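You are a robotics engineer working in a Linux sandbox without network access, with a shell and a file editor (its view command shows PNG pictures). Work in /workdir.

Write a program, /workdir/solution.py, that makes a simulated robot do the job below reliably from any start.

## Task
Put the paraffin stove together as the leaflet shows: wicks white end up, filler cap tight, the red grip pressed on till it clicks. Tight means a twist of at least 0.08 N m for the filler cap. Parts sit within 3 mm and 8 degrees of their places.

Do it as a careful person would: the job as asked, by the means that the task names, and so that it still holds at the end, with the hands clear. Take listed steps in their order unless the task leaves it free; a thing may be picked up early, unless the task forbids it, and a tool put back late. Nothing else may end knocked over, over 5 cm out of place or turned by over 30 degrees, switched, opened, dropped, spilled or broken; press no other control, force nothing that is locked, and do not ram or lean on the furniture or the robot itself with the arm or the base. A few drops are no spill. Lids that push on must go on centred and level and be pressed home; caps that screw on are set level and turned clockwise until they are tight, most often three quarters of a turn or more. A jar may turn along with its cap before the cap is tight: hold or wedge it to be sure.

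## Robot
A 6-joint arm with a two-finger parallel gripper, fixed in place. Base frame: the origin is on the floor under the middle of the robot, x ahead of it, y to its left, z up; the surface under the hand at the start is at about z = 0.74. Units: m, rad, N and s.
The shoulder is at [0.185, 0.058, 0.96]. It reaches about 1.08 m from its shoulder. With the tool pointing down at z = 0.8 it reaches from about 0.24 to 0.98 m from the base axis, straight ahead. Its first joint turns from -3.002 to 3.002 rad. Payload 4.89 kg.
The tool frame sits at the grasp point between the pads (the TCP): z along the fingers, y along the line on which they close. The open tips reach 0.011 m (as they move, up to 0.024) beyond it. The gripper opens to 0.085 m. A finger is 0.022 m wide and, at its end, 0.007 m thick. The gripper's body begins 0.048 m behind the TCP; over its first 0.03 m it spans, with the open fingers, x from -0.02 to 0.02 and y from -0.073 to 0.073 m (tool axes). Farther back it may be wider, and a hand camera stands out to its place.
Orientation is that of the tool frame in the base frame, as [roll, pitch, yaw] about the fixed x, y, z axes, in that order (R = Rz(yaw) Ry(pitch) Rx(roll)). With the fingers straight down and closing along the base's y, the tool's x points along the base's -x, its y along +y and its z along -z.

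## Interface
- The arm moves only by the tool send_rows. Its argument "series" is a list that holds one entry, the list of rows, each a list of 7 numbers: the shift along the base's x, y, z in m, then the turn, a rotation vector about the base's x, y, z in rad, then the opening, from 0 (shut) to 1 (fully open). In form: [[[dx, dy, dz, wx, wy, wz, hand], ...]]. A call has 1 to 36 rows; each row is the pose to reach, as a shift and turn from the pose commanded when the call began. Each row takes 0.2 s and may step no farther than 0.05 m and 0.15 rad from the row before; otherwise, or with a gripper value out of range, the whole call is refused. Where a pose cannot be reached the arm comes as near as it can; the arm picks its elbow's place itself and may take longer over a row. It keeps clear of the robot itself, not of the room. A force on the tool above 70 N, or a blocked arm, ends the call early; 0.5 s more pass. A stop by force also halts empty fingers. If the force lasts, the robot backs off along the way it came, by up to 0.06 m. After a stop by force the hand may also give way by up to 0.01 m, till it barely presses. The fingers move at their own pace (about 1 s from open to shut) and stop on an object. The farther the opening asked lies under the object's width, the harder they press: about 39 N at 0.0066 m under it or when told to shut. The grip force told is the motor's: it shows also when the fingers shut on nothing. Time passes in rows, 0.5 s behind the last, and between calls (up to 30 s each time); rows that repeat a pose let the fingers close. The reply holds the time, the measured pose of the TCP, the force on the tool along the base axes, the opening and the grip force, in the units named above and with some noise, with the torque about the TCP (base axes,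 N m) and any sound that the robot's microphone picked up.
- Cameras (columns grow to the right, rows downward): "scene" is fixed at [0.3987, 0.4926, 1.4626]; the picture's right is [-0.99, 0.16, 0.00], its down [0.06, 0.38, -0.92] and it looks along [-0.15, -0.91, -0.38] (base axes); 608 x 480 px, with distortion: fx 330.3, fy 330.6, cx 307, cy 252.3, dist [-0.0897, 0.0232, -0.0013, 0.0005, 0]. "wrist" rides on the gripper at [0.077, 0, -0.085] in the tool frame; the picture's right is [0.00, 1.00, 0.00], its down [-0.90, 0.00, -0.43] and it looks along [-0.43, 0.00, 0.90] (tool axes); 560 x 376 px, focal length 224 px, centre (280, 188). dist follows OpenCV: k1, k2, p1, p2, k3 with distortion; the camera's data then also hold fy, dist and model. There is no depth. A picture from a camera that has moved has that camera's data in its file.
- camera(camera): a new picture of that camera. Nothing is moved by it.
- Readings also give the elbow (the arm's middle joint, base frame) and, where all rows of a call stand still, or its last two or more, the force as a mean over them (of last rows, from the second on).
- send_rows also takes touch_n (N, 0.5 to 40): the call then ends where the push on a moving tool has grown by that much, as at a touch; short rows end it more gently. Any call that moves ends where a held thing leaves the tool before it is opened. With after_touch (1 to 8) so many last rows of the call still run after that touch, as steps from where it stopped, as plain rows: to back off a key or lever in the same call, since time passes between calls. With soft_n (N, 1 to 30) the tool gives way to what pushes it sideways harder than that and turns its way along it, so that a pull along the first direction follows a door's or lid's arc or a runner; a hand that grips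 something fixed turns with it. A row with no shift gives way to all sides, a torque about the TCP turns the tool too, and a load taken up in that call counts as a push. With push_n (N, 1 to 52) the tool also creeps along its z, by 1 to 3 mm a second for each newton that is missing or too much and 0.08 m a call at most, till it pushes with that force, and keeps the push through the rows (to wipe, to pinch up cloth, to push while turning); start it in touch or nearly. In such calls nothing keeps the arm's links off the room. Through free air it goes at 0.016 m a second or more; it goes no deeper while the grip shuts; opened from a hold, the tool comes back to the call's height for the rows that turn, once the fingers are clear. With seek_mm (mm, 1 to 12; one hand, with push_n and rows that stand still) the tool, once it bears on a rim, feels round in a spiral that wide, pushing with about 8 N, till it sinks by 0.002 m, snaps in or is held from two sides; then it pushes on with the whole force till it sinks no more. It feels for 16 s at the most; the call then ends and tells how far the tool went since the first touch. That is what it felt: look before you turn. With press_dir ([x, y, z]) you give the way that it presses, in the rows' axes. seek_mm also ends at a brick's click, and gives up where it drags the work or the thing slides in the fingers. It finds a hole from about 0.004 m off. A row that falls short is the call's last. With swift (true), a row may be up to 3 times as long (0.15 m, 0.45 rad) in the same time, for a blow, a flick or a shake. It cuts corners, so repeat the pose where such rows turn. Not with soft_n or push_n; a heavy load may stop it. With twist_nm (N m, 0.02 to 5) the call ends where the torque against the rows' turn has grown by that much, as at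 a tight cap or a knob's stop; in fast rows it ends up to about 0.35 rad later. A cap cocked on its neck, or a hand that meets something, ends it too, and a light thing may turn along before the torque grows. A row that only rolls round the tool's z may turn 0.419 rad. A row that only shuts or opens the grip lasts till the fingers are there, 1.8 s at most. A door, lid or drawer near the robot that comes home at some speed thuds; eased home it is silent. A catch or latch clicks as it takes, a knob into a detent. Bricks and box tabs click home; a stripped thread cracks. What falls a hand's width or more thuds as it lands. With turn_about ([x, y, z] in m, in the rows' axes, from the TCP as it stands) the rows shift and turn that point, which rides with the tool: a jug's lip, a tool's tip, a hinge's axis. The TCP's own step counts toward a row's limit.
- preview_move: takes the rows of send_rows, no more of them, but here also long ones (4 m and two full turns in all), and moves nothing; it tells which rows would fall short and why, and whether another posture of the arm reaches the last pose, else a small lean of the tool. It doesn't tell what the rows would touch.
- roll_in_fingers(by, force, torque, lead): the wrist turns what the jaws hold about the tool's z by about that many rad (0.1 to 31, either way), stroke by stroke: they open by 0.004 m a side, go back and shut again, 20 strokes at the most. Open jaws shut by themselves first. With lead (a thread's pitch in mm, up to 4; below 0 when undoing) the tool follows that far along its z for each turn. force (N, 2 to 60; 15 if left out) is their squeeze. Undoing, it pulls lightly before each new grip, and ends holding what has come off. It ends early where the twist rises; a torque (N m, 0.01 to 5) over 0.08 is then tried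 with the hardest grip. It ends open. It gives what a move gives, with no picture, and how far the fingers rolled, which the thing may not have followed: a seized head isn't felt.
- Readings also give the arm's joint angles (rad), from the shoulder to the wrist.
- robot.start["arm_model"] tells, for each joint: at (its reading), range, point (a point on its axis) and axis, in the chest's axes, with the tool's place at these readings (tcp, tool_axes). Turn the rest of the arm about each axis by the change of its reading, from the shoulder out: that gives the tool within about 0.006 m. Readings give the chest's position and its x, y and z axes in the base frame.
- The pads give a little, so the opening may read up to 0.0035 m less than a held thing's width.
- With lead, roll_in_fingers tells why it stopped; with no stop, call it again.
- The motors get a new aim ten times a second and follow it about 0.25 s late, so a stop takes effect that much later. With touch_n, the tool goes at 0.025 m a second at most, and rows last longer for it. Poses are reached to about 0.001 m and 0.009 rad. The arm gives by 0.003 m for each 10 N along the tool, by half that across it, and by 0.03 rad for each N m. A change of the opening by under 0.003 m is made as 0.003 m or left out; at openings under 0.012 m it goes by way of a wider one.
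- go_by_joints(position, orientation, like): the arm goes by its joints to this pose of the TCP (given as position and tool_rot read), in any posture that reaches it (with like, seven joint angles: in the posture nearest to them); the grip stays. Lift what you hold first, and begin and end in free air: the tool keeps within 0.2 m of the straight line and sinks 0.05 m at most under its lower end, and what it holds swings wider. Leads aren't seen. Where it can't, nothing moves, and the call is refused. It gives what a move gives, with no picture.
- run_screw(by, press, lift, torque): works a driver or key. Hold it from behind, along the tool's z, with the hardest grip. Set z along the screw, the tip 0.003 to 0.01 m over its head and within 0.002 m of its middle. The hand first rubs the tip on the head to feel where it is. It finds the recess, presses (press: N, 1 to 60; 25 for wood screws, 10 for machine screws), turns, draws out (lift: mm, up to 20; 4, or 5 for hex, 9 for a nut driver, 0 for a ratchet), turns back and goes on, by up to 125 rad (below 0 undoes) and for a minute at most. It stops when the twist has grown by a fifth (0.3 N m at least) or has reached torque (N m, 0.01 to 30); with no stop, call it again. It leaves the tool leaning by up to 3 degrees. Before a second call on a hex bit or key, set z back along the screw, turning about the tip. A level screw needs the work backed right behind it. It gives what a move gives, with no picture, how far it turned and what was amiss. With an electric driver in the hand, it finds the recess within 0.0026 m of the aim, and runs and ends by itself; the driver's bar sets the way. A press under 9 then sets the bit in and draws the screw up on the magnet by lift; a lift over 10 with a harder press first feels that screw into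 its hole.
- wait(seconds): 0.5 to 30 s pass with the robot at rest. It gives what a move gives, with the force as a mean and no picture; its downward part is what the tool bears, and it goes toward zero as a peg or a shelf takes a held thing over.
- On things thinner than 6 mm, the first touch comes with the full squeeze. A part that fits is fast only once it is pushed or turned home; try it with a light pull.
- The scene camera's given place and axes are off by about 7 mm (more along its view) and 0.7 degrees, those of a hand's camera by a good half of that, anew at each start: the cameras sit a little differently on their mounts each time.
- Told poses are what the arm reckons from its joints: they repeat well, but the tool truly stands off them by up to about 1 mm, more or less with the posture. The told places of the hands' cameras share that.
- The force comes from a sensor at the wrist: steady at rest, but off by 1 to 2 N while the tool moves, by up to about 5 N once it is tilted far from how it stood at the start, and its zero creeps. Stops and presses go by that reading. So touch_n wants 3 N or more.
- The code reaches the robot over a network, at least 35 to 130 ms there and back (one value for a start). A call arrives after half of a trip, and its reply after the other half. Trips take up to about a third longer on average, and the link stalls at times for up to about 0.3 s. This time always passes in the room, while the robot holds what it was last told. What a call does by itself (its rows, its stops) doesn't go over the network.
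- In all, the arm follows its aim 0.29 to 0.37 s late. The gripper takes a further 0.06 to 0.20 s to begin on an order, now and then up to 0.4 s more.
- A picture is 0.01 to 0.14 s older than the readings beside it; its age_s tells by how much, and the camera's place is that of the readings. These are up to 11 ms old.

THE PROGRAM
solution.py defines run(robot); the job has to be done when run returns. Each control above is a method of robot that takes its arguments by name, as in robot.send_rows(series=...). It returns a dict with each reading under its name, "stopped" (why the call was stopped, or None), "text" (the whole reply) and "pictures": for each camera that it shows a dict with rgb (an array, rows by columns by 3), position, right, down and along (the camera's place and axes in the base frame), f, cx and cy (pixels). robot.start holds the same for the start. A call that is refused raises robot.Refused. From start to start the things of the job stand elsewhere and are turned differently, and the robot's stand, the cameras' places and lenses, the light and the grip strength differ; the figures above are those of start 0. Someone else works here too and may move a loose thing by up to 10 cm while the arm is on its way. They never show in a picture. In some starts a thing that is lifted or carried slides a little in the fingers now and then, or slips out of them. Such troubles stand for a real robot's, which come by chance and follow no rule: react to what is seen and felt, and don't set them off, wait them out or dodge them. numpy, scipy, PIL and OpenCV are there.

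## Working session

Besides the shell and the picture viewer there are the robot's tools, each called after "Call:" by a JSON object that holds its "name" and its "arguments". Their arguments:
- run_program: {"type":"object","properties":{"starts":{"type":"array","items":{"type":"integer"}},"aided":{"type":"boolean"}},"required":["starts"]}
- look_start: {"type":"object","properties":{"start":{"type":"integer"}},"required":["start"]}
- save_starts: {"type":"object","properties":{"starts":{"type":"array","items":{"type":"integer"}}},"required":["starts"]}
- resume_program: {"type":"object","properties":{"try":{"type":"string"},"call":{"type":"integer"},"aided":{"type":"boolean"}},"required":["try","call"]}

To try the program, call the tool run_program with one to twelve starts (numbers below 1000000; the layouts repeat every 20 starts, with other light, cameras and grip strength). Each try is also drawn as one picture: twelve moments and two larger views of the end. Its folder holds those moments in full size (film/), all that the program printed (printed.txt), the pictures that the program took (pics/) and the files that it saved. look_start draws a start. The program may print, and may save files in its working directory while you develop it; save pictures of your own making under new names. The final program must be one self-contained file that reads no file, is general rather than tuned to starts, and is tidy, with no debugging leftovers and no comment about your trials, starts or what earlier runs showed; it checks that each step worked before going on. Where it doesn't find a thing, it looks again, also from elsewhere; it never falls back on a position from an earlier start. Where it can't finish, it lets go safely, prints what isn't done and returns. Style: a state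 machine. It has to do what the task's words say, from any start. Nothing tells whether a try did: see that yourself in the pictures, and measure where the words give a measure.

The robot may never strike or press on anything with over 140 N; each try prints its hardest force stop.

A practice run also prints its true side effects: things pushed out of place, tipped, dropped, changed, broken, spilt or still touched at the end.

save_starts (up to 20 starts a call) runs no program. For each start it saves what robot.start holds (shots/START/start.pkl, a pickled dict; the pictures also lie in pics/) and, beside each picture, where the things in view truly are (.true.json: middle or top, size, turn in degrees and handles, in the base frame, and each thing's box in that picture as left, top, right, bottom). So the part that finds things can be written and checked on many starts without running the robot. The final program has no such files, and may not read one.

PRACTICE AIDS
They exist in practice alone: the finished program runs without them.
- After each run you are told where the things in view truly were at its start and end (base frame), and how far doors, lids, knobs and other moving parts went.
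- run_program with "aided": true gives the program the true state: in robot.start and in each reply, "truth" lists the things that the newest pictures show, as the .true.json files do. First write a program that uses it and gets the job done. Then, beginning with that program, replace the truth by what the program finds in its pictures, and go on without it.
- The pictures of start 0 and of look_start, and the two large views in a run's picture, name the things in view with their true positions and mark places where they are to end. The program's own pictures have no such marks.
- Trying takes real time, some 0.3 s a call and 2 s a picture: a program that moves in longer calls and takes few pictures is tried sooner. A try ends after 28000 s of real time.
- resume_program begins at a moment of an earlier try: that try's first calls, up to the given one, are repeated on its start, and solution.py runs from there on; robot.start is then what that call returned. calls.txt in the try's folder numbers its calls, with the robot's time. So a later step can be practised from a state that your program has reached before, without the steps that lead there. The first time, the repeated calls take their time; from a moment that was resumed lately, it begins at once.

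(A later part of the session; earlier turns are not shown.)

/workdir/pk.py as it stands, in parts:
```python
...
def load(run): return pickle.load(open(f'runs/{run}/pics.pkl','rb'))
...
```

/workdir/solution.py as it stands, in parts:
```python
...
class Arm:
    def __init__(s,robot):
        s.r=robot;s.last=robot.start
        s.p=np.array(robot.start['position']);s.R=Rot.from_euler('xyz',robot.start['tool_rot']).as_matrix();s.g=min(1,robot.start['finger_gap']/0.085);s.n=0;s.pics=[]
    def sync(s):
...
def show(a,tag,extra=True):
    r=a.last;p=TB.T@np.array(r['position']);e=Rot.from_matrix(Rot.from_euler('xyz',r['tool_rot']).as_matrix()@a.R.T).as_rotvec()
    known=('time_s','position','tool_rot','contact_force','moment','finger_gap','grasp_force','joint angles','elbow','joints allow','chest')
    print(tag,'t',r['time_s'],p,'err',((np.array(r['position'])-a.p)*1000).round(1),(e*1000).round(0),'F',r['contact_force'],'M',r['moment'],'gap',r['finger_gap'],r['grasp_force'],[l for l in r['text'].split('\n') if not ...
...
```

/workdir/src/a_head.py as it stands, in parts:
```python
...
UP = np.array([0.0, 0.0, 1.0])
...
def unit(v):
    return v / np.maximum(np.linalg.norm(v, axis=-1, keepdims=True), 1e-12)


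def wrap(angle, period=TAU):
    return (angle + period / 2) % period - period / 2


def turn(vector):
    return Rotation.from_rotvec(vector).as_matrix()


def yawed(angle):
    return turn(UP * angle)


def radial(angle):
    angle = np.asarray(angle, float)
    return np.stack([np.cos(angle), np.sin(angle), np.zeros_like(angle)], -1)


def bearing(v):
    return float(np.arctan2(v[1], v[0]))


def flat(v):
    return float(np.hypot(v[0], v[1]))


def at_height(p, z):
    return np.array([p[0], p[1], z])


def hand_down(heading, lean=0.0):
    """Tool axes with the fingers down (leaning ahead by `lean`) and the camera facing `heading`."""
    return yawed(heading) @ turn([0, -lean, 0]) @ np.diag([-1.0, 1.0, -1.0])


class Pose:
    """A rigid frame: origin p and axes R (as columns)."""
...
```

View /workdir/v/a.png

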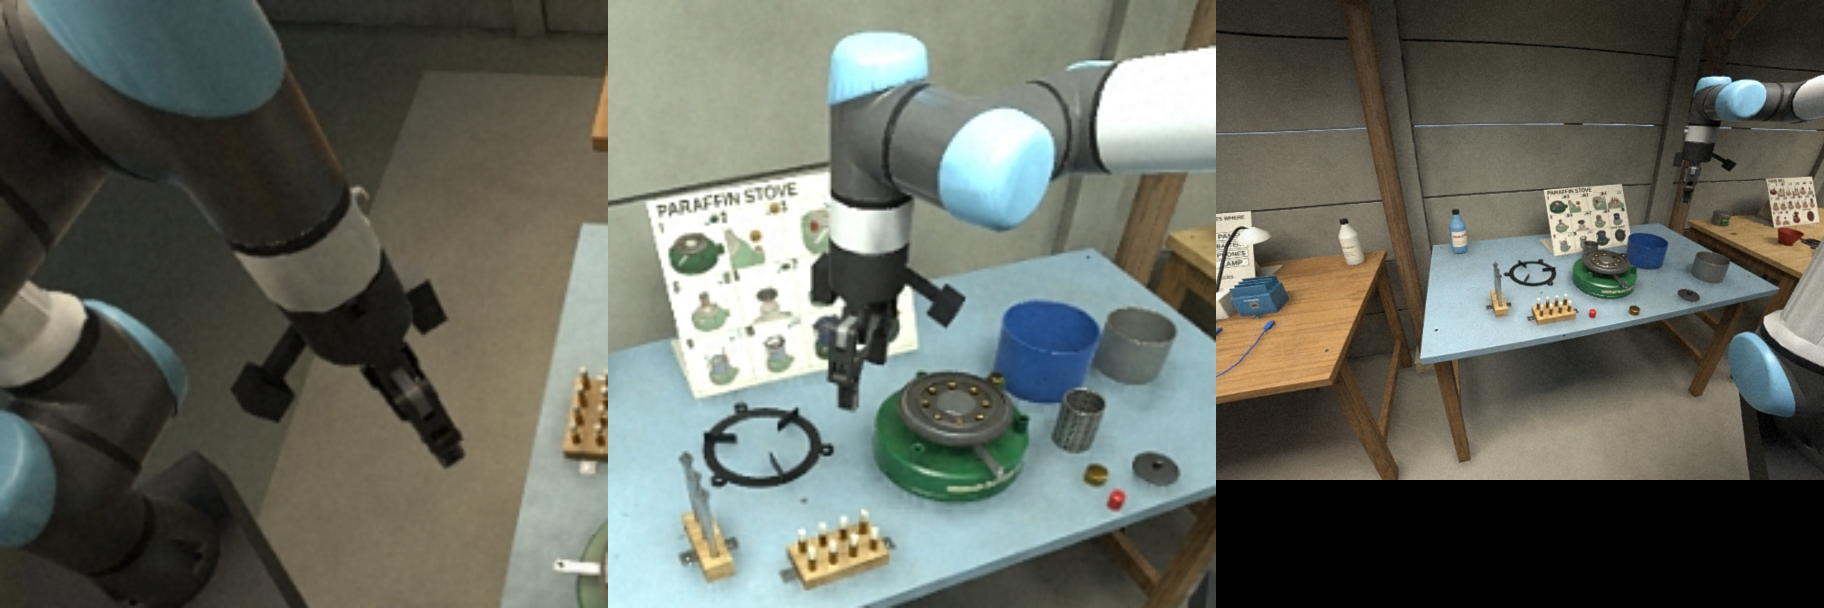

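```bash
cd /workdir; cat >> src/a_head.py <<'E'


class Trouble(Exception):
    """A step did not go as planned; the text says what was seen or felt."""
E
cat > src/b_arm.py <<'E'


# ---------------------------------------------------------------- the arm

FULL_GAP = 0.085
PAD_LENGTH = 0.0375


def tip_reach(gap):
    """How far the fingertips stand beyond the TCP; they swing on a parallel linkage."""
    return float(np.sqrt(0.05714 ** 2 - (gap / 2 - 0.0049) ** 2) - 0.0328)


def hand_balls(gap):
    """The hand as balls in the tool frame: rows of x, y, z, radius."""
    tip, half = tip_reach(gap), gap / 2
    balls = [(0, 0, -0.088, 0.04), (0, 0, -0.13, 0.045), (0, 0, -0.18, 0.045), (0, 0, -0.24, 0.06),
             (0.088, 0, -0.1, 0.026), (0.06, 0, -0.12, 0.02), (-0.055, 0, -0.11, 0.026)]
    for side in (-1, 1):
        balls += [(x, side * (half + 0.0035), tip - z, 0.0035)
                  for x in (-0.008, 0, 0.008) for z in (0.0035, 0.013, 0.023, 0.034)]
        balls += [(x, side * (half + 0.008), tip - z, 0.006) for x in (-0.004, 0.004) for z in (0.02, 0.03)]
        balls += [(0, side * (half + 0.012), tip - 0.047, 0.016), (0, side * (0.04 + 0.18 * gap), -0.06, 0.02)]
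    return np.array(balls)


class Reach:
    """What the arm can reach, from the link lengths in the robot's own model."""

    def __init__(self, start):
        model = start["arm_model"]
        points = np.array(model["point"]) + start["chest position"]
        tcp = np.array(model["tcp"]) + start["chest position"]
        along, hinge = np.array(model["tool_axes"][2]), np.array(model["axis"][1])

        def span(a, b):
            return np.linalg.norm(np.cross(b - a, hinge))

        self.hand = (tcp - points[5]) @ along
        wrist = tcp - self.hand * along
        self.root = at_height(points[0], points[1][2])
        self.side = (wrist - self.root) @ hinge
        self.link = span(points[4], wrist)
        self.length = span(points[1], points[3]) + span(points[3], points[4])

    def azimuth(self, p):
        return bearing(p - self.root)

    def spare(self, pose):
        """How much further the two long links could stretch at this tool pose."""
        wrist = pose.p - self.hand * pose.axis - self.root
        swing = bearing(wrist) - np.arcsin(np.clip(self.side / max(flat(wrist), 1e-6), -1, 1))
        hinge = radial(swing + np.pi / 2)
        link = unit(np.cross(pose.axis, hinge))
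        return self.length - np.linalg.norm(wrist - self.side * hinge - self.link * link)

    def leaned(self, pose):
        """The pose, leaning outward about the TCP no more than it takes to reach it."""
        hinge = radial(self.azimuth(pose.p) - np.pi / 2)
        for lean in np.arange(0, 0.7, 0.01):
            tried = Pose(pose.p, turn(hinge * lean) @ pose.R)
            if self.spare(tried) > 0.008:
                return tried
        return self.drawn_in(tried)

    def drawn_in(self, pose):
        """The pose, moved toward the robot no more than it takes to reach it."""
        inward = -radial(self.azimuth(pose.p))
        for back in np.arange(0, 0.6, 0.005):
            tried = Pose(pose.p + inward * back, pose.R)
            if self.spare(tried) > 0.008:
                break
        return tried

    def heading(self, pose):
        """The way the camera faces, counted so that it never passes the wrist's stop."""
        azimuth = self.azimuth(pose.p)
        return azimuth + wrap(bearing(pose.R[:, 1]) - np.pi / 2 - azimuth)


class Arm:
    """Moves the tool, keeping track of the pose last commanded."""

    def __init__(self, robot):
        self.robot = robot
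        self.reach = Reach(robot.start)
        self.reading = robot.start
        self.aim = self.pose
        self.opening = self.gap
        self.sounds = []
        self.lost = False

    @property
    def pose(self):
        return Pose(self.reading["position"], Rotation.from_euler("xyz", self.reading["tool_rot"]).as_matrix())

    @property
    def gap(self):
        return float(np.clip(self.reading["finger_gap"], 0, FULL_GAP))

    @property
    def force(self):
        return np.array(self.reading.get("mean force", self.reading["contact_force"]), float)

    def note(self, reading):
        self.reading = reading
        self.sounds += [line[6:].strip() for line in reading["text"].splitlines() if line.startswith("heard:")]
        self.lost = self.lost or "left the tool" in (reading["stopped"] or "")

    def send(self, poses, **options):
        """Run the poses as rows; tell whether something stopped the arm on the way."""
        while poses:
            rows = []
            for pose in poses[:36]:
                spin = Rotation.from_matrix(pose.R @ self.aim.R.T).as_rotvec()
                if np.linalg.norm(spin) > 2.9:
                    break
                rows.append([*map(float, pose.p - self.aim.p), *map(float, spin), self.opening / FULL_GAP])
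            self.note(self.robot.send_rows(series=[rows], **options))
            self.aim, poses = poses[len(rows) - 1], poses[len(rows):]
            if self.reading["stopped"] or "commanded pose" in self.reading["text"]:
                self.aim = self.pose
                return True
        return False

    def line(self, start, goal, step, spin=0.12):
        """Poses along a straight line, with the hand turning the way that the wrist allows."""
        first, last = self.reach.heading(start), self.reach.heading(goal)
        base = yawed(-first) @ start.R
        tilt = Rotation.from_matrix(yawed(-last) @ goal.R @ base.T).as_rotvec()
        count = int(np.ceil(max(np.linalg.norm(goal.p - start.p) / step,
                                (abs(last - first) + np.linalg.norm(tilt)) / spin, 1)))
        return [Pose(start.p + (goal.p - start.p) * s, yawed(first + (last - first) * s) @ turn(tilt * s) @ base)
                for s in np.arange(1, count + 1) / count]

    def go(self, *goals, step=0.035):
        """Move through free air by way of these poses, and come to rest."""
        poses, last = [], self.aim
        for corner in goals:
            for pose in self.line(last, corner, step):
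                pose = pose if self.reach.spare(pose) > 0.003 else self.reach.leaned(pose)
                poses += self.line(poses[-1] if poses else self.aim, pose, 0.048, 0.145)
            poses.append(poses[-1])
            last = corner
        if self.send(poses):
            raise Trouble(self.reading["stopped"] or "the arm fell short")
        if np.linalg.norm(self.pose.p - self.aim.p) > 0.004 and np.linalg.norm(self.force) < 6:
            self.aim = self.pose
            raise Trouble("the arm is not where it was sent")

    def shift(self, offset, step=0.01):
        """Move by an offset without turning; tell whether the arm was stopped."""
        poses = self.line(self.aim, Pose(self.aim.p + offset, self.aim.R), step)
        return self.send(poses + poses[-1:])

    def feel(self, offset, force, step=0.004):
        """Move by an offset until the push has grown by `force`; tell whether it did."""
        return self.send(self.line(self.aim, Pose(self.aim.p + offset, self.aim.R), step), touch_n=force)

    def bring(self, point, target, tolerance=0.0005, tries=3):
        """Shift sideways until a point of the tool frame stands over the target."""
        for _ in range(tries):
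            error = at_height(target - self.pose(point), 0)
            if flat(error) < tolerance:
                return
            self.shift(error * (1 if flat(error) > 0.0015 else 0.7))

    def set_gap(self, gap):
        self.opening = float(np.clip(gap, 0, FULL_GAP))
        self.send([self.aim])
        self.lost = False

    def rest(self, seconds=0.5):
        self.note(self.robot.wait(seconds=seconds))
        return self.force
E
cat > src/c_view.py <<'E'


# ---------------------------------------------------------------- pictures

def told_pose(picture):
    u, _, vt = np.linalg.svd(np.stack([picture[k] for k in ("right", "down", "along")], 1).astype(float))
    return Pose(picture["position"], u @ vt)


def sample(image, pixels):
    """Bilinear samples of an image at pixel places of any shape; zero outside."""
    places = np.clip(pixels, -9, 9000).astype(np.float32).reshape(-1, 2)
    count = len(places)
    grid = np.concatenate([places, np.zeros((-count % 512 + 512, 2), np.float32)]).reshape(-1, 512, 2)
    values = cv2.remap(image, grid, None, cv2.INTER_LINEAR)
    return values.reshape(-1, *image.shape[2:])[:count].reshape(*pixels.shape[:-1], *image.shape[2:])


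def hand_hulls(gap):
    """Convex pieces, in the tool frame, that cover what the wrist camera sees of the hand."""
    tip, half = tip_reach(gap), gap / 2

    def slab(side, x, inner, outer, z):
        return [(a, side * b, z) for a in (-x, x) for b in (inner, outer)]

    hulls = [slab(1, 0.04, -0.04, 0.04, -0.066) + slab(1, 0.04, -0.04, 0.04, -0.085)]
    for side in (-1, 1):
        hulls.append(slab(side, 0.011, half, half + 0.0075, tip) + slab(side, 0.011, half, half + 0.0075, tip - 0.04))
        hulls.append(slab(side, 0.008, half, half + 0.014, tip - 0.008)
                     + slab(side, 0.014, half, half + 0.017, tip - 0.04))
        hulls.append(slab(side, 0.02, half - 0.001, half + 0.027, tip - 0.034)
                     + slab(side, 0.02, 0.003, 0.066 + 0.15 * gap, -0.07))
    return [np.array(h) for h in hulls]


class View:
    """A picture with its camera. `error` corrects the told camera: shift, turn and focal scale."""

    def __init__(self, picture, error=np.zeros(7), tool=None, gap=FULL_GAP):
        self.picture, self.told, self.tool, self.gap = picture, told_pose(picture), tool, gap
        self.size = np.array(picture["rgb"].shape[1::-1])
        self.rgb = cv2.GaussianBlur(picture["rgb"].astype(np.float32), (0, 0), 0.6)
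        self.tone = np.sqrt(self.rgb + 8) * 20
        self.fields = {}
        self.correct(error)

    def correct(self, error):
        self.error = np.array(error)
        self.camera = self.camera_with(error)
        self.fields.clear()
        self.free = np.ones(self.rgb.shape[:2], np.float32)
        self.free[:3], self.free[-3:], self.free[:, :3], self.free[:, -3:] = 0, 0, 0, 0
        if self.tool is not None:
            for hull in hand_hulls(self.gap):
                corners = np.clip(self.project(self.tool(hull)), -3000, 3000)
                cv2.fillConvexPoly(self.free, cv2.convexHull(np.round(corners).astype(np.int32)), 0)
            self.free = cv2.erode(self.free, np.ones((3, 3)))

    def camera_with(self, error):
        return self.told @ Pose(error[:3], turn(error[3:6]))

    def project(self, points, error=None):
        camera, error = (self.camera, self.error) if error is None else (self.camera_with(error), error)
        local = (points - camera.p) @ camera.R
        xy = local[..., :2] / np.maximum(local[..., 2:], 1e-3)
        picture = self.picture
        if "dist" in picture:
            k1, k2 = picture["dist"][:2]
            r2 = np.minimum((xy ** 2).sum(-1, keepdims=True), 3)
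            xy = xy * (1 + k1 * r2 + k2 * r2 ** 2)
        focal = np.array([picture["f"], picture.get("fy", picture["f"])]) * (1 + error[6])
        return xy * focal + [picture["cx"], picture["cy"]]

    def pixel(self, point):
        """The size of one pixel at a point, in metres."""
        return float(max((point - self.camera.p) @ self.camera.axis, 0.05) / self.picture["f"])

    def sees(self, points):
        return sample(self.free, self.project(points)) > 0.9

    def colour(self, points):
        return sample(self.rgb, self.project(points))

    def field(self, blur):
        """Edge directions as doubled angles, with strong and moderate edges counting nearly alike."""
        if blur not in self.fields:
            smooth = cv2.GaussianBlur(self.tone, (0, 0), 0.5 + 0.25 * blur)
            gx, gy = (cv2.Sobel(smooth, cv2.CV_32F, *d, scale=0.125) for d in ((1, 0), (0, 1)))
            doubled = np.dstack([(gx * gx - gy * gy).sum(2), 2 * (gx * gy).sum(2)])
            strength = np.linalg.norm(doubled, axis=2)
            nearby = cv2.GaussianBlur(cv2.dilate(strength, np.ones((3, 3))), (0, 0), 1.0)
            field = doubled * (self.free / (nearby + 25 + 4 * np.median(strength)))[..., None]
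            self.fields[blur] = cv2.GaussianBlur(field, (0, 0), blur) if blur else field
        return self.fields[blur]

    def normals(self, points, tangents):
        pixels = self.project(points)
        along = unit(self.project(points + 1e-4 * tangents) - pixels)
        return pixels, np.stack([-along[..., 1], along[..., 0]], -1)

    def agreement(self, points, tangents, blur):
        """For each model point, how well a picture edge runs along it (-1 to 1), and if it is in sight."""
        pixels, n = self.normals(points, tangents)
        field = sample(self.field(blur), pixels)
        fit = field[..., 0] * (n[..., 0] ** 2 - n[..., 1] ** 2) + field[..., 1] * 2 * n[..., 0] * n[..., 1]
        return fit, sample(self.free, pixels)

    def edges_near(self, points, tangents, signs, span):
        """The picture edge within `span` pixels of each model point: found?, place and normal.

        A row of `signs` that is not zero says how the colour has to change from inside to outside.
        """
        pixels, n = self.normals(points, tangents)
        steps = np.arange(-span - 0.5, span + 0.51, 0.25)
        profile = sample(self.tone, pixels[:, None] + n[:, None] * steps[:, None])
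        slope, steps = profile[:, 4:] - profile[:, :-4], steps[2:-2]
        strength = np.where(signs.any(1)[:, None], (slope * signs[:, None]).sum(2), np.linalg.norm(slope, axis=2))
        peak = (strength[:, 1:-1] >= strength[:, :-2]) & (strength[:, 1:-1] > strength[:, 2:])
        merit = np.where(peak, strength[:, 1:-1], 0) * np.exp(-0.7 * (steps[1:-1] / span) ** 2)
        best, rows = merit.argmax(1) + 1, np.arange(len(points))
        before, top, after = (strength[rows, best + k] for k in (-1, 0, 1))
        offset = steps[best] + 0.125 * np.clip((before - after) / np.minimum(before - 2 * top + after, -1e-6), -1, 1)
        places = pixels + n * offset[:, None]
        found = (merit.max(1) > 4) & (sample(self.free, pixels) > 0.9) & (sample(self.free, places) > 0.9)
        return found, places, n
E
cat > x5.py <<'E'
import pickle
def green_spots(view):
    xs=np.arange(-1.2,1.2,.01);G=np.stack([*np.meshgrid(xs,xs),np.full((len(xs),)*2,.785)],-1)
    r,g,b=np.moveaxis(view.colour(G),-1,0)
    m=((g>1.25*r+2)&(g>1.1*b+2)&(np.hypot(G[...,0],G[...,1])<1.2)).astype(np.float32)
    s=cv2.blur(m,(25,25))-cv2.blur(m,(45,45));i=np.unravel_index(s.argmax(),s.shape)
    return G[i],s[i]
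def run(robot):
    a=Arm(robot);pics=[]
    def pic(tag):
        p=dict(robot.camera(camera='wrist')['pictures']['wrist']);p.update(tag=tag,tool=(a.pose.p,a.pose.R),gap=a.gap);pics.append(p)
    S,s=green_spots(View(robot.start['pictures']['scene']));print(S,s)
    W=np.mean([t['centre'] for t in robot.start['truth'] if 'wick' in t['name']][:8],0)
    h=-np.pi/4;b=radial(h);l=radial(h+np.pi/2)
    a.go(Pose(at_height(a.aim.p,1.08),a.aim.R))
    a.opening=0
    a.go(a.reach.drawn_in(Pose(at_height(S,1.06),hand_down(h))));pic('first')
    S=W+.14*b-.25*l
    for k in (.33,-.35):
        a.go(a.reach.drawn_in(Pose(at_height(S+k*l+.02*b,1.07),hand_down(h))));pic('survey')
    a.go(a.reach.drawn_in(Pose(at_height(S,1.05),hand_down(h))))
    for d in (0,2.0,-2.0):
        a.go(Pose(at_height(S,.93),hand_down(h+d)));pic('roll')
    a.go(Pose(at_height(S-.04*b,.91),hand_down(h,.35)));pic('lean')
    a.go(Pose(at_height(S,.875),hand_down(h)));pic('low')
    print(a.feel(-UP*.025,3,.002),a.pose.p,a.force)
    a.shift(UP*.05)
    pickle.dump(pics,open('pics.pkl','wb'))
E
cat src/a_head.py src/b_arm.py src/c_view.py x5.py > solution.py; python3 -c "
exec(open('solution.py').read())
import json
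for s in range(20):
    st=pickle.load(open(f'shots/{s}/start.pkl','rb'));t=json.load(open(f'shots/{s}/pics/000_scene.true.json'))['things']
    W=np.mean([x['centre'] for x in t if 'wick' in x['name']],0);S=W+.14*radial(-np.pi/4)-.25*radial(np.pi/4)
    g,q=green_spots(View(st['pictures']['scene']));print(s,(g-S)[:2].round(3),round(float(q),2),end='; ')
R=Reach(st);print(vars(R));print([R.spare(Pose([x,0,.8],hand_down(0))) for x in (.9,.97,.98)],R.spare(Pose([.277,-.837,1.06],hand_down(0))),R.spare(Pose([.92,0,.9],hand_down(0,.3))),R.spare(R.leaned(Pose([1.,0,.9],hand_down(0,0)))))
"
```

```text
0 [0.    0.037] 0.31; 1 [-0.014 -0.017] 0.23; 2 [ 0.005 -0.038] 0.15; 3 [-0.056  0.001] 0.25; 4 [-0.015  0.031] 0.33; 5 [-0.     0.049] 0.38; 6 [-0.016  0.002] 0.31; 7 [-0.005  0.003] 0.21; 8 [-0.    -0.002] 0.28; 9 [0.01  0.037] 0.3; 10 [-0.     0.047] 0.35; 11 [-0.001  0.047] 0.31; 12 [-0.046  0.002] 0.25; 13 [-0.03  -0.002] 0.24; 14 [0.02  0.048] 0.35; 15 [-0.01  -0.003] 0.24; 16 [-0.006 -0.018] 0.15; 17 [0.006 0.003] 0.14; 18 [-0.036  0.003] 0.27; 19 [ 0.    -0.002] 0.17; {'hand': np.float64(0.24198504999999998), 'root': array([0.0598, 0.    , 0.9599]), 'side': np.float64(0.13393448049808002), 'link': np.float64(0.10005875133200792), 'length': np.float64(0.8170185794582858)}
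[np.float64(0.08301680841017889), np.float64(0.012586402443791278), np.float64(0.002529677169409883)] -0.011161675941651072 0.12083925934476847 0.010038277518269245
```

Call:
{"name": "run_program", "arguments": {"starts": [5,6,10,7,4,19], "aided": true}}

```text
start 5: the program ran to its end; ended at 41 s after 21 calls; force stops 0; side effects: none; picture: runs/007_start5/film.png
truly, at the start (base frame, m): stove wick middle [0.712, -0.323, 0.77], turned -135.0 degrees; stove wick middle [0.691, -0.344, 0.77], turned -135.0 degrees; stove wick middle [0.67, -0.366, 0.77], turned -135.0 degrees; stove wick middle [0.648, -0.387, 0.77], turned -135.0 degrees; stove wick middle [0.688, -0.299, 0.77], turned -135.0 degrees; stove wick middle [0.667, -0.32, 0.77], turned -135.0 degrees; stove wick middle [0.646, -0.342, 0.77], turned -135.0 degrees; stove wick middle [0.624, -0.363, 0.77], turned -135.0 degrees; small pierced sleeve middle [0.414, -0.739, 0.777], turned -157.0 degrees; large pierced sleeve middle [0.318, -0.969, 0.78], turned 114.0 degrees; heat shield middle [0.488, -0.883, 0.789], turned -137.0 degrees; flame spreader middle [0.247, -0.825, 0.753], turned 125.0 degrees; stove post middle [0.816, -0.264, 0.816], turned -135.0 degrees; stove post middle [0.841, -0.29, 0.816], turned -135.0 degrees; stove post middle [0.867, -0.315, 0.816], turned -135.0 degrees; pot ring middle [0.836, -0.498, 0.75], turned -149.0 degrees
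truly, at the end (base frame, m): stove wick middle [0.712, -0.323, 0.77], turned -135.0 degrees; stove wick middle [0.691, -0.344, 0.77], turned -135.0 degrees; stove wick middle [0.67, -0.366, 0.77], turned -135.0 degrees; stove wick middle [0.648, -0.387, 0.77], turned -135.0 degrees; stove wick middle [0.688, -0.299, 0.77], turned -135.0 degrees; stove wick middle [0.667, -0.32, 0.77], turned -135.0 degrees; stove wick middle [0.646, -0.342, 0.77], turned -135.0 degrees; stove wick middle [0.624, -0.363, 0.77], turned -135.0 degrees; small pierced sleeve middle [0.414, -0.739, 0.777], turned -157.0 degrees; large pierced sleeve middle [0.318, -0.969, 0.78], turned 114.0 degrees; heat shield middle [0.488, -0.883, 0.789], turned -137.0 degrees; flame spreader middle [0.247, -0.825, 0.753], turned 125.0 degrees; stove post middle [0.816, -0.264, 0.816], turned -135.0 degrees; stove post middle [0.841, -0.29, 0.816], turned -135.0 degrees; stove post middle [0.867, -0.315, 0.816], turned -135.0 degrees; pot ring middle [0.836, -0.498, 0.75], turned -149.0 degrees
[ 0.59  -0.57   0.785] 0.38149136
True [ 0.5906 -0.6187  0.859 ] [0.4 0.4 0.8]

start 6: the program ran to its end; ended at 44 s after 21 calls; force stops 0; side effects: none; picture: runs/007_start6/film.png
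truly, at the start (base frame, m): stove wick middle [0.818, -0.147, 0.77], turned -135.0 degrees; stove wick middle [0.797, -0.168, 0.77], turned -135.0 degrees; stove wick middle [0.776, -0.189, 0.77], turned -135.0 degrees; stove wick middle [0.754, -0.21, 0.77], turned -135.0 degrees; stove wick middle [0.794, -0.122, 0.77], turned -135.0 degrees; stove wick middle [0.773, -0.144, 0.77], turned -135.0 degrees; stove wick middle [0.752, -0.165, 0.77], turned -135.0 degrees; stove wick middle [0.73, -0.186, 0.77], turned -135.0 degrees; small pierced sleeve middle [0.495, -0.527, 0.777], turned 40.0 degrees; large pierced sleeve middle [0.352, -0.781, 0.78], turned 46.0 degrees; heat shield middle [0.588, -0.692, 0.789], turned -138.0 degrees; flame spreader middle [0.352, -0.608, 0.753], turned 144.0 degrees; stove post middle [0.922, -0.088, 0.816], turned -135.0 degrees; stove post middle [0.947, -0.113, 0.816], turned -135.0 degrees; stove post middle [0.973, -0.139, 0.816], turned -135.0 degrees; pot ring middle [0.89, -0.265, 0.75], turned -128.0 degrees
truly, at the end (base frame, m): stove wick middle [0.818, -0.147, 0.77], turned -135.0 degrees; stove wick middle [0.797, -0.168, 0.77], turned -135.0 degrees; stove wick middle [0.776, -0.189, 0.77], turned -135.0 degrees; stove wick middle [0.754, -0.21, 0.77], turned -135.0 degrees; stove wick middle [0.752, -0.165, 0.77], turned -135.0 degrees; stove wick middle [0.73, -0.186, 0.77], turned -135.0 degrees; small pierced sleeve middle [0.495, -0.527, 0.777], turned 40.0 degrees; large pierced sleeve middle [0.352, -0.781, 0.78], turned 46.0 degrees; heat shield middle [0.588, -0.692, 0.789], turned -138.0 degrees; flame spreader middle [0.352, -0.608, 0.753], turned 144.0 degrees; stove post middle [0.922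, -0.088, 0.816], turned -135.0 degrees; stove post middle [0.947, -0.113, 0.816], turned -135.0 degrees; stove post middle [0.973, -0.139, 0.816], turned -135.0 degrees; pot ring middle [0.89, -0.265, 0.75], turned -128.0 degrees; filler cap middle [0.444, -0.454, 0.748], turned -20.0 degrees; lever grip middle [0.472, -0.64, 0.752], turned -33.0 degrees
[ 0.68  -0.44   0.785] 0.3125136
True [ 0.6964 -0.4416  0.8605] [ 0.1 -0.8  1.4]

start 10: the program ran to its end; ended at 40 s after 21 calls; force stops 0; side effects: none; picture: runs/007_start10/film.png
truly, at the start (base frame, m): stove wick middle [0.712, -0.111, 0.77], turned -135.0 degrees; stove wick middle [0.691, -0.132, 0.77], turned -135.0 degrees; stove wick middle [0.67, -0.153, 0.77], turned -135.0 degrees; stove wick middle [0.648, -0.175, 0.77], turned -135.0 degrees; stove wick middle [0.688, -0.087, 0.77], turned -135.0 degrees; stove wick middle [0.667, -0.108, 0.77], turned -135.0 degrees; stove wick middle [0.646, -0.129, 0.77], turned -135.0 degrees; stove wick middle [0.624, -0.151, 0.77], turned -135.0 degrees; small pierced sleeve middle [0.695, -0.554, 0.777], turned 116.0 degrees; large pierced sleeve middle [0.23, -0.667, 0.78], turned 35.0 degrees; heat shield middle [0.482, -0.666, 0.789], turned -135.0 degrees; flame spreader middle [0.293, -0.462, 0.753], turned -168.0 degrees; stove post middle [0.816, -0.052, 0.816], turned -135.0 degrees; stove post middle [0.841, -0.078, 0.816], turned -135.0 degrees; stove post middle [0.867, -0.103, 0.816], turned -135.0 degrees; pot ring middle [0.859, -0.315, 0.75], turned -50.0 degrees
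truly, at the end (base frame, m): stove wick middle [0.712, -0.111, 0.77], turned -135.0 degrees; stove wick middle [0.691, -0.132, 0.77], turned -135.0 degrees; stove wick middle [0.67, -0.153, 0.77], turned -135.0 degrees; stove wick middle [0.648, -0.175, 0.77], turned -135.0 degrees; stove wick middle [0.688, -0.087, 0.77], turned -135.0 degrees; stove wick middle [0.667, -0.108, 0.77], turned -135.0 degrees; stove wick middle [0.646, -0.129, 0.77], turned -135.0 degrees; stove wick middle [0.624, -0.151, 0.77], turned -135.0 degrees; small pierced sleeve middle [0.695, -0.554, 0.777], turned 116.0 degrees; large pierced sleeve middle [0.23, -0.667, 0.78], turned 35.0 degrees; heat shield middle [0.482, -0.666, 0.789], turned -135.0 degrees; flame spreader middle [0.293, -0.462, 0.753], turned -168.0 degrees; stove post middle [0.816, -0.052, 0.816], turned -135.0 degrees; stove post middle [0.841, -0.078, 0.816], turned -135.0 degrees; stove post middle [0.867, -0.103, 0.816], turned -135.0 degrees; pot ring middle [0.859, -0.315, 0.75], turned -50.0 degrees
[ 0.59  -0.36   0.785] 0.34757528
True [ 0.5904 -0.4059  0.8597] [ 0.  -0.3  0.4]

start 7: the program ran to its end; ended at 43 s after 21 calls; force stops 0; side effects: none; picture: runs/007_start7/film.png
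truly, at the start (base frame, m): stove wick middle [0.677, -0.217, 0.77], turned -135.0 degrees; stove wick middle [0.655, -0.238, 0.77], turned -135.0 degrees; stove wick middle [0.634, -0.26, 0.77], turned -135.0 degrees; stove wick middle [0.613, -0.281, 0.77], turned -135.0 degrees; stove wick middle [0.653, -0.193, 0.77], turned -135.0 degrees; stove wick middle [0.631, -0.214, 0.77], turned -135.0 degrees; stove wick middle [0.61, -0.235, 0.77], turned -135.0 degrees; stove wick middle [0.589, -0.257, 0.77], turned -135.0 degrees; small pierced sleeve middle [0.402, -0.685, 0.777], turned -125.0 degrees; large pierced sleeve middle [0.176, -0.778, 0.78], turned -40.0 degrees; heat shield middle [0.464, -0.898, 0.789], turned -155.0 degrees; flame spreader middle [0.24, -0.651, 0.753], turned -141.0 degrees; stove post middle [0.781, -0.158, 0.816], turned -135.0 degrees; stove post middle [0.806, -0.184, 0.816], turned -135.0 degrees; stove post middle [0.832, -0.209, 0.816], turned -135.0 degrees; pot ring middle [0.773, -0.351, 0.75], turned -130.0 degrees
truly, at the end (base frame, m): stove wick middle [0.634, -0.26, 0.77], turned -135.0 degrees; stove wick middle [0.613, -0.281, 0.77], turned -135.0 degrees; small pierced sleeve middle [0.402, -0.685, 0.777], turned -125.0 degrees; large pierced sleeve middle [0.176, -0.778, 0.78], turned -40.0 degrees; heat shield middle [0.464, -0.898, 0.789], turned -155.0 degrees; flame spreader middle [0.24, -0.651, 0.753], turned -141.0 degrees; pot ring middle [0.773, -0.351, 0.75], turned -130.0 degrees; filler cap middle [0.354, -0.622, 0.748], turned -43.0 degrees; lever grip middle [0.323, -0.58, 0.752], turned -112.0 degrees; stove tank middle [0.54, -0.51, 0.788], turned -135.0 degrees; stove leaflet middle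 [0.836, -0.755, 0.873], turned -137.0 degrees
[ 0.55  -0.51   0.785] 0.20683455
True [ 0.5547 -0.5126  0.86  ] [-0.6  0.3  0.6]

start 4: the program ran to its end; ended at 41 s after 21 calls; force stops 0; side effects: none; picture: runs/007_start4/film.png
truly, at the start (base frame, m): stove wick middle [0.677, -0.076, 0.77], turned -135.0 degrees; stove wick middle [0.655, -0.097, 0.77], turned -135.0 degrees; stove wick middle [0.634, -0.118, 0.77], turned -135.0 degrees; stove wick middle [0.613, -0.139, 0.77], turned -135.0 degrees; stove wick middle [0.653, -0.052, 0.77], turned -135.0 degrees; stove wick middle [0.631, -0.073, 0.77], turned -135.0 degrees; stove wick middle [0.61, -0.094, 0.77], turned -135.0 degrees; stove wick middle [0.589, -0.115, 0.77], turned -135.0 degrees; small pierced sleeve middle [0.375, -0.482, 0.777], turned -142.0 degrees; large pierced sleeve middle [0.316, -0.738, 0.78], turned -139.0 degrees; heat shield middle [0.462, -0.635, 0.789], turned -134.0 degrees; flame spreader middle [0.238, -0.456, 0.753], turned -77.0 degrees; stove post middle [0.781, -0.017, 0.816], turned -135.0 degrees; stove post middle [0.806, -0.042, 0.816], turned -135.0 degrees; stove post middle [0.832, -0.068, 0.816], turned -135.0 degrees; pot ring middle [0.84, -0.28, 0.75], turned -135.0 degrees
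truly, at the end (base frame, m): stove wick middle [0.677, -0.076, 0.77], turned -135.0 degrees; stove wick middle [0.655, -0.097, 0.77], turned -135.0 degrees; stove wick middle [0.634, -0.118, 0.77], turned -135.0 degrees; stove wick middle [0.613, -0.139, 0.77], turned -135.0 degrees; stove wick middle [0.653, -0.052, 0.77], turned -135.0 degrees; stove wick middle [0.631, -0.073, 0.77], turned -135.0 degrees; stove wick middle [0.61, -0.094, 0.77], turned -135.0 degrees; stove wick middle [0.589, -0.115, 0.77], turned -135.0 degrees; small pierced sleeve middle [0.375, -0.482, 0.777], turned -142.0 degrees; large pierced sleeve middle [0.316, -0.738, 0.78], turned -139.0 degrees; heat shield middle [0.462, -0.635, 0.789], turned -134.0 degrees; flame spreader middle [0.238, -0.456, 0.753], turned -77.0 degrees; stove post middle [0.781, -0.017, 0.816], turned -135.0 degrees; stove post middle [0.806, -0.042, 0.816], turned -135.0 degrees; stove post middle [0.832, -0.068, 0.816], turned -135.0 degrees; pot ring middle [0.84, -0.28, 0.75], turned -135.0 degrees
[ 0.54  -0.34   0.785] 0.32865185
True [ 0.5546 -0.3714  0.8597] [-0.3 -0.9  0.6]

start 19: the program ran to its end; ended at 42 s after 21 calls; force stops 0; side effects: none; picture: runs/007_start19/film.png
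truly, at the start (base frame, m): stove wick middle [0.641, -0.252, 0.77], turned -135.0 degrees; stove wick middle [0.62, -0.274, 0.77], turned -135.0 degrees; stove wick middle [0.599, -0.295, 0.77], turned -135.0 degrees; stove wick middle [0.578, -0.316, 0.77], turned -135.0 degrees; stove wick middle [0.617, -0.228, 0.77], turned -135.0 degrees; stove wick middle [0.596, -0.25, 0.77], turned -135.0 degrees; stove wick middle [0.575, -0.271, 0.77], turned -135.0 degrees; stove wick middle [0.554, -0.292, 0.77], turned -135.0 degrees; small pierced sleeve middle [0.379, -0.686, 0.777], turned -45.0 degrees; large pierced sleeve middle [0.171, -0.813, 0.78], turned 127.0 degrees; heat shield middle [0.407, -0.892, 0.789], turned 132.0 degrees; flame spreader middle [0.273, -0.653, 0.753], turned -153.0 degrees; stove post middle [0.745, -0.194, 0.816], turned -135.0 degrees; stove post middle [0.771, -0.219, 0.816], turned -135.0 degrees; stove post middle [0.796, -0.245, 0.816], turned -135.0 degrees; pot ring middle [0.727, -0.405, 0.75], turned -133.0 degrees
truly, at the end (base frame, m): stove wick middle [0.62, -0.274, 0.77], turned -135.0 degrees; stove wick middle [0.599, -0.295, 0.77], turned -135.0 degrees; stove wick middle [0.578, -0.316, 0.77], turned -135.0 degrees; stove wick middle [0.596, -0.25, 0.77], turned -135.0 degrees; stove wick middle [0.575, -0.271, 0.77], turned -135.0 degrees; stove wick middle [0.554, -0.292, 0.77], turned -135.0 degrees; small pierced sleeve middle [0.379, -0.686, 0.777], turned -45.0 degrees; large pierced sleeve middle [0.171, -0.813, 0.78], turned 127.0 degrees; heat shield middle [0.407, -0.892, 0.789], turned 132.0 degrees; flame spreader middle [0.273, -0.653, 0.753], turned -153.0 degrees; pot ring middle [0.727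, -0.405, 0.75], turned -133.0 degrees; filler cap middle [0.437, -0.372, 0.748], turned 40.0 degrees; lever grip middle [0.272, -0.528, 0.752], turned -61.0 degrees; stove tank middle [0.504, -0.545, 0.788], turned -135.0 degrees; stove leaflet middle [0.804, -0.733, 0.873], turned -122.0 degrees
[ 0.52  -0.55   0.785] 0.1681185
True [ 0.5202 -0.5479  0.86  ] [0.5 0.6 1.1]
```

```bash
cd /workdir; ls runs
```

```text
002_start1
003_start1
004_start1
005_start1
006_start1
007_start10
007_start19
007_start4
007_start5
007_start6
007_start7
```

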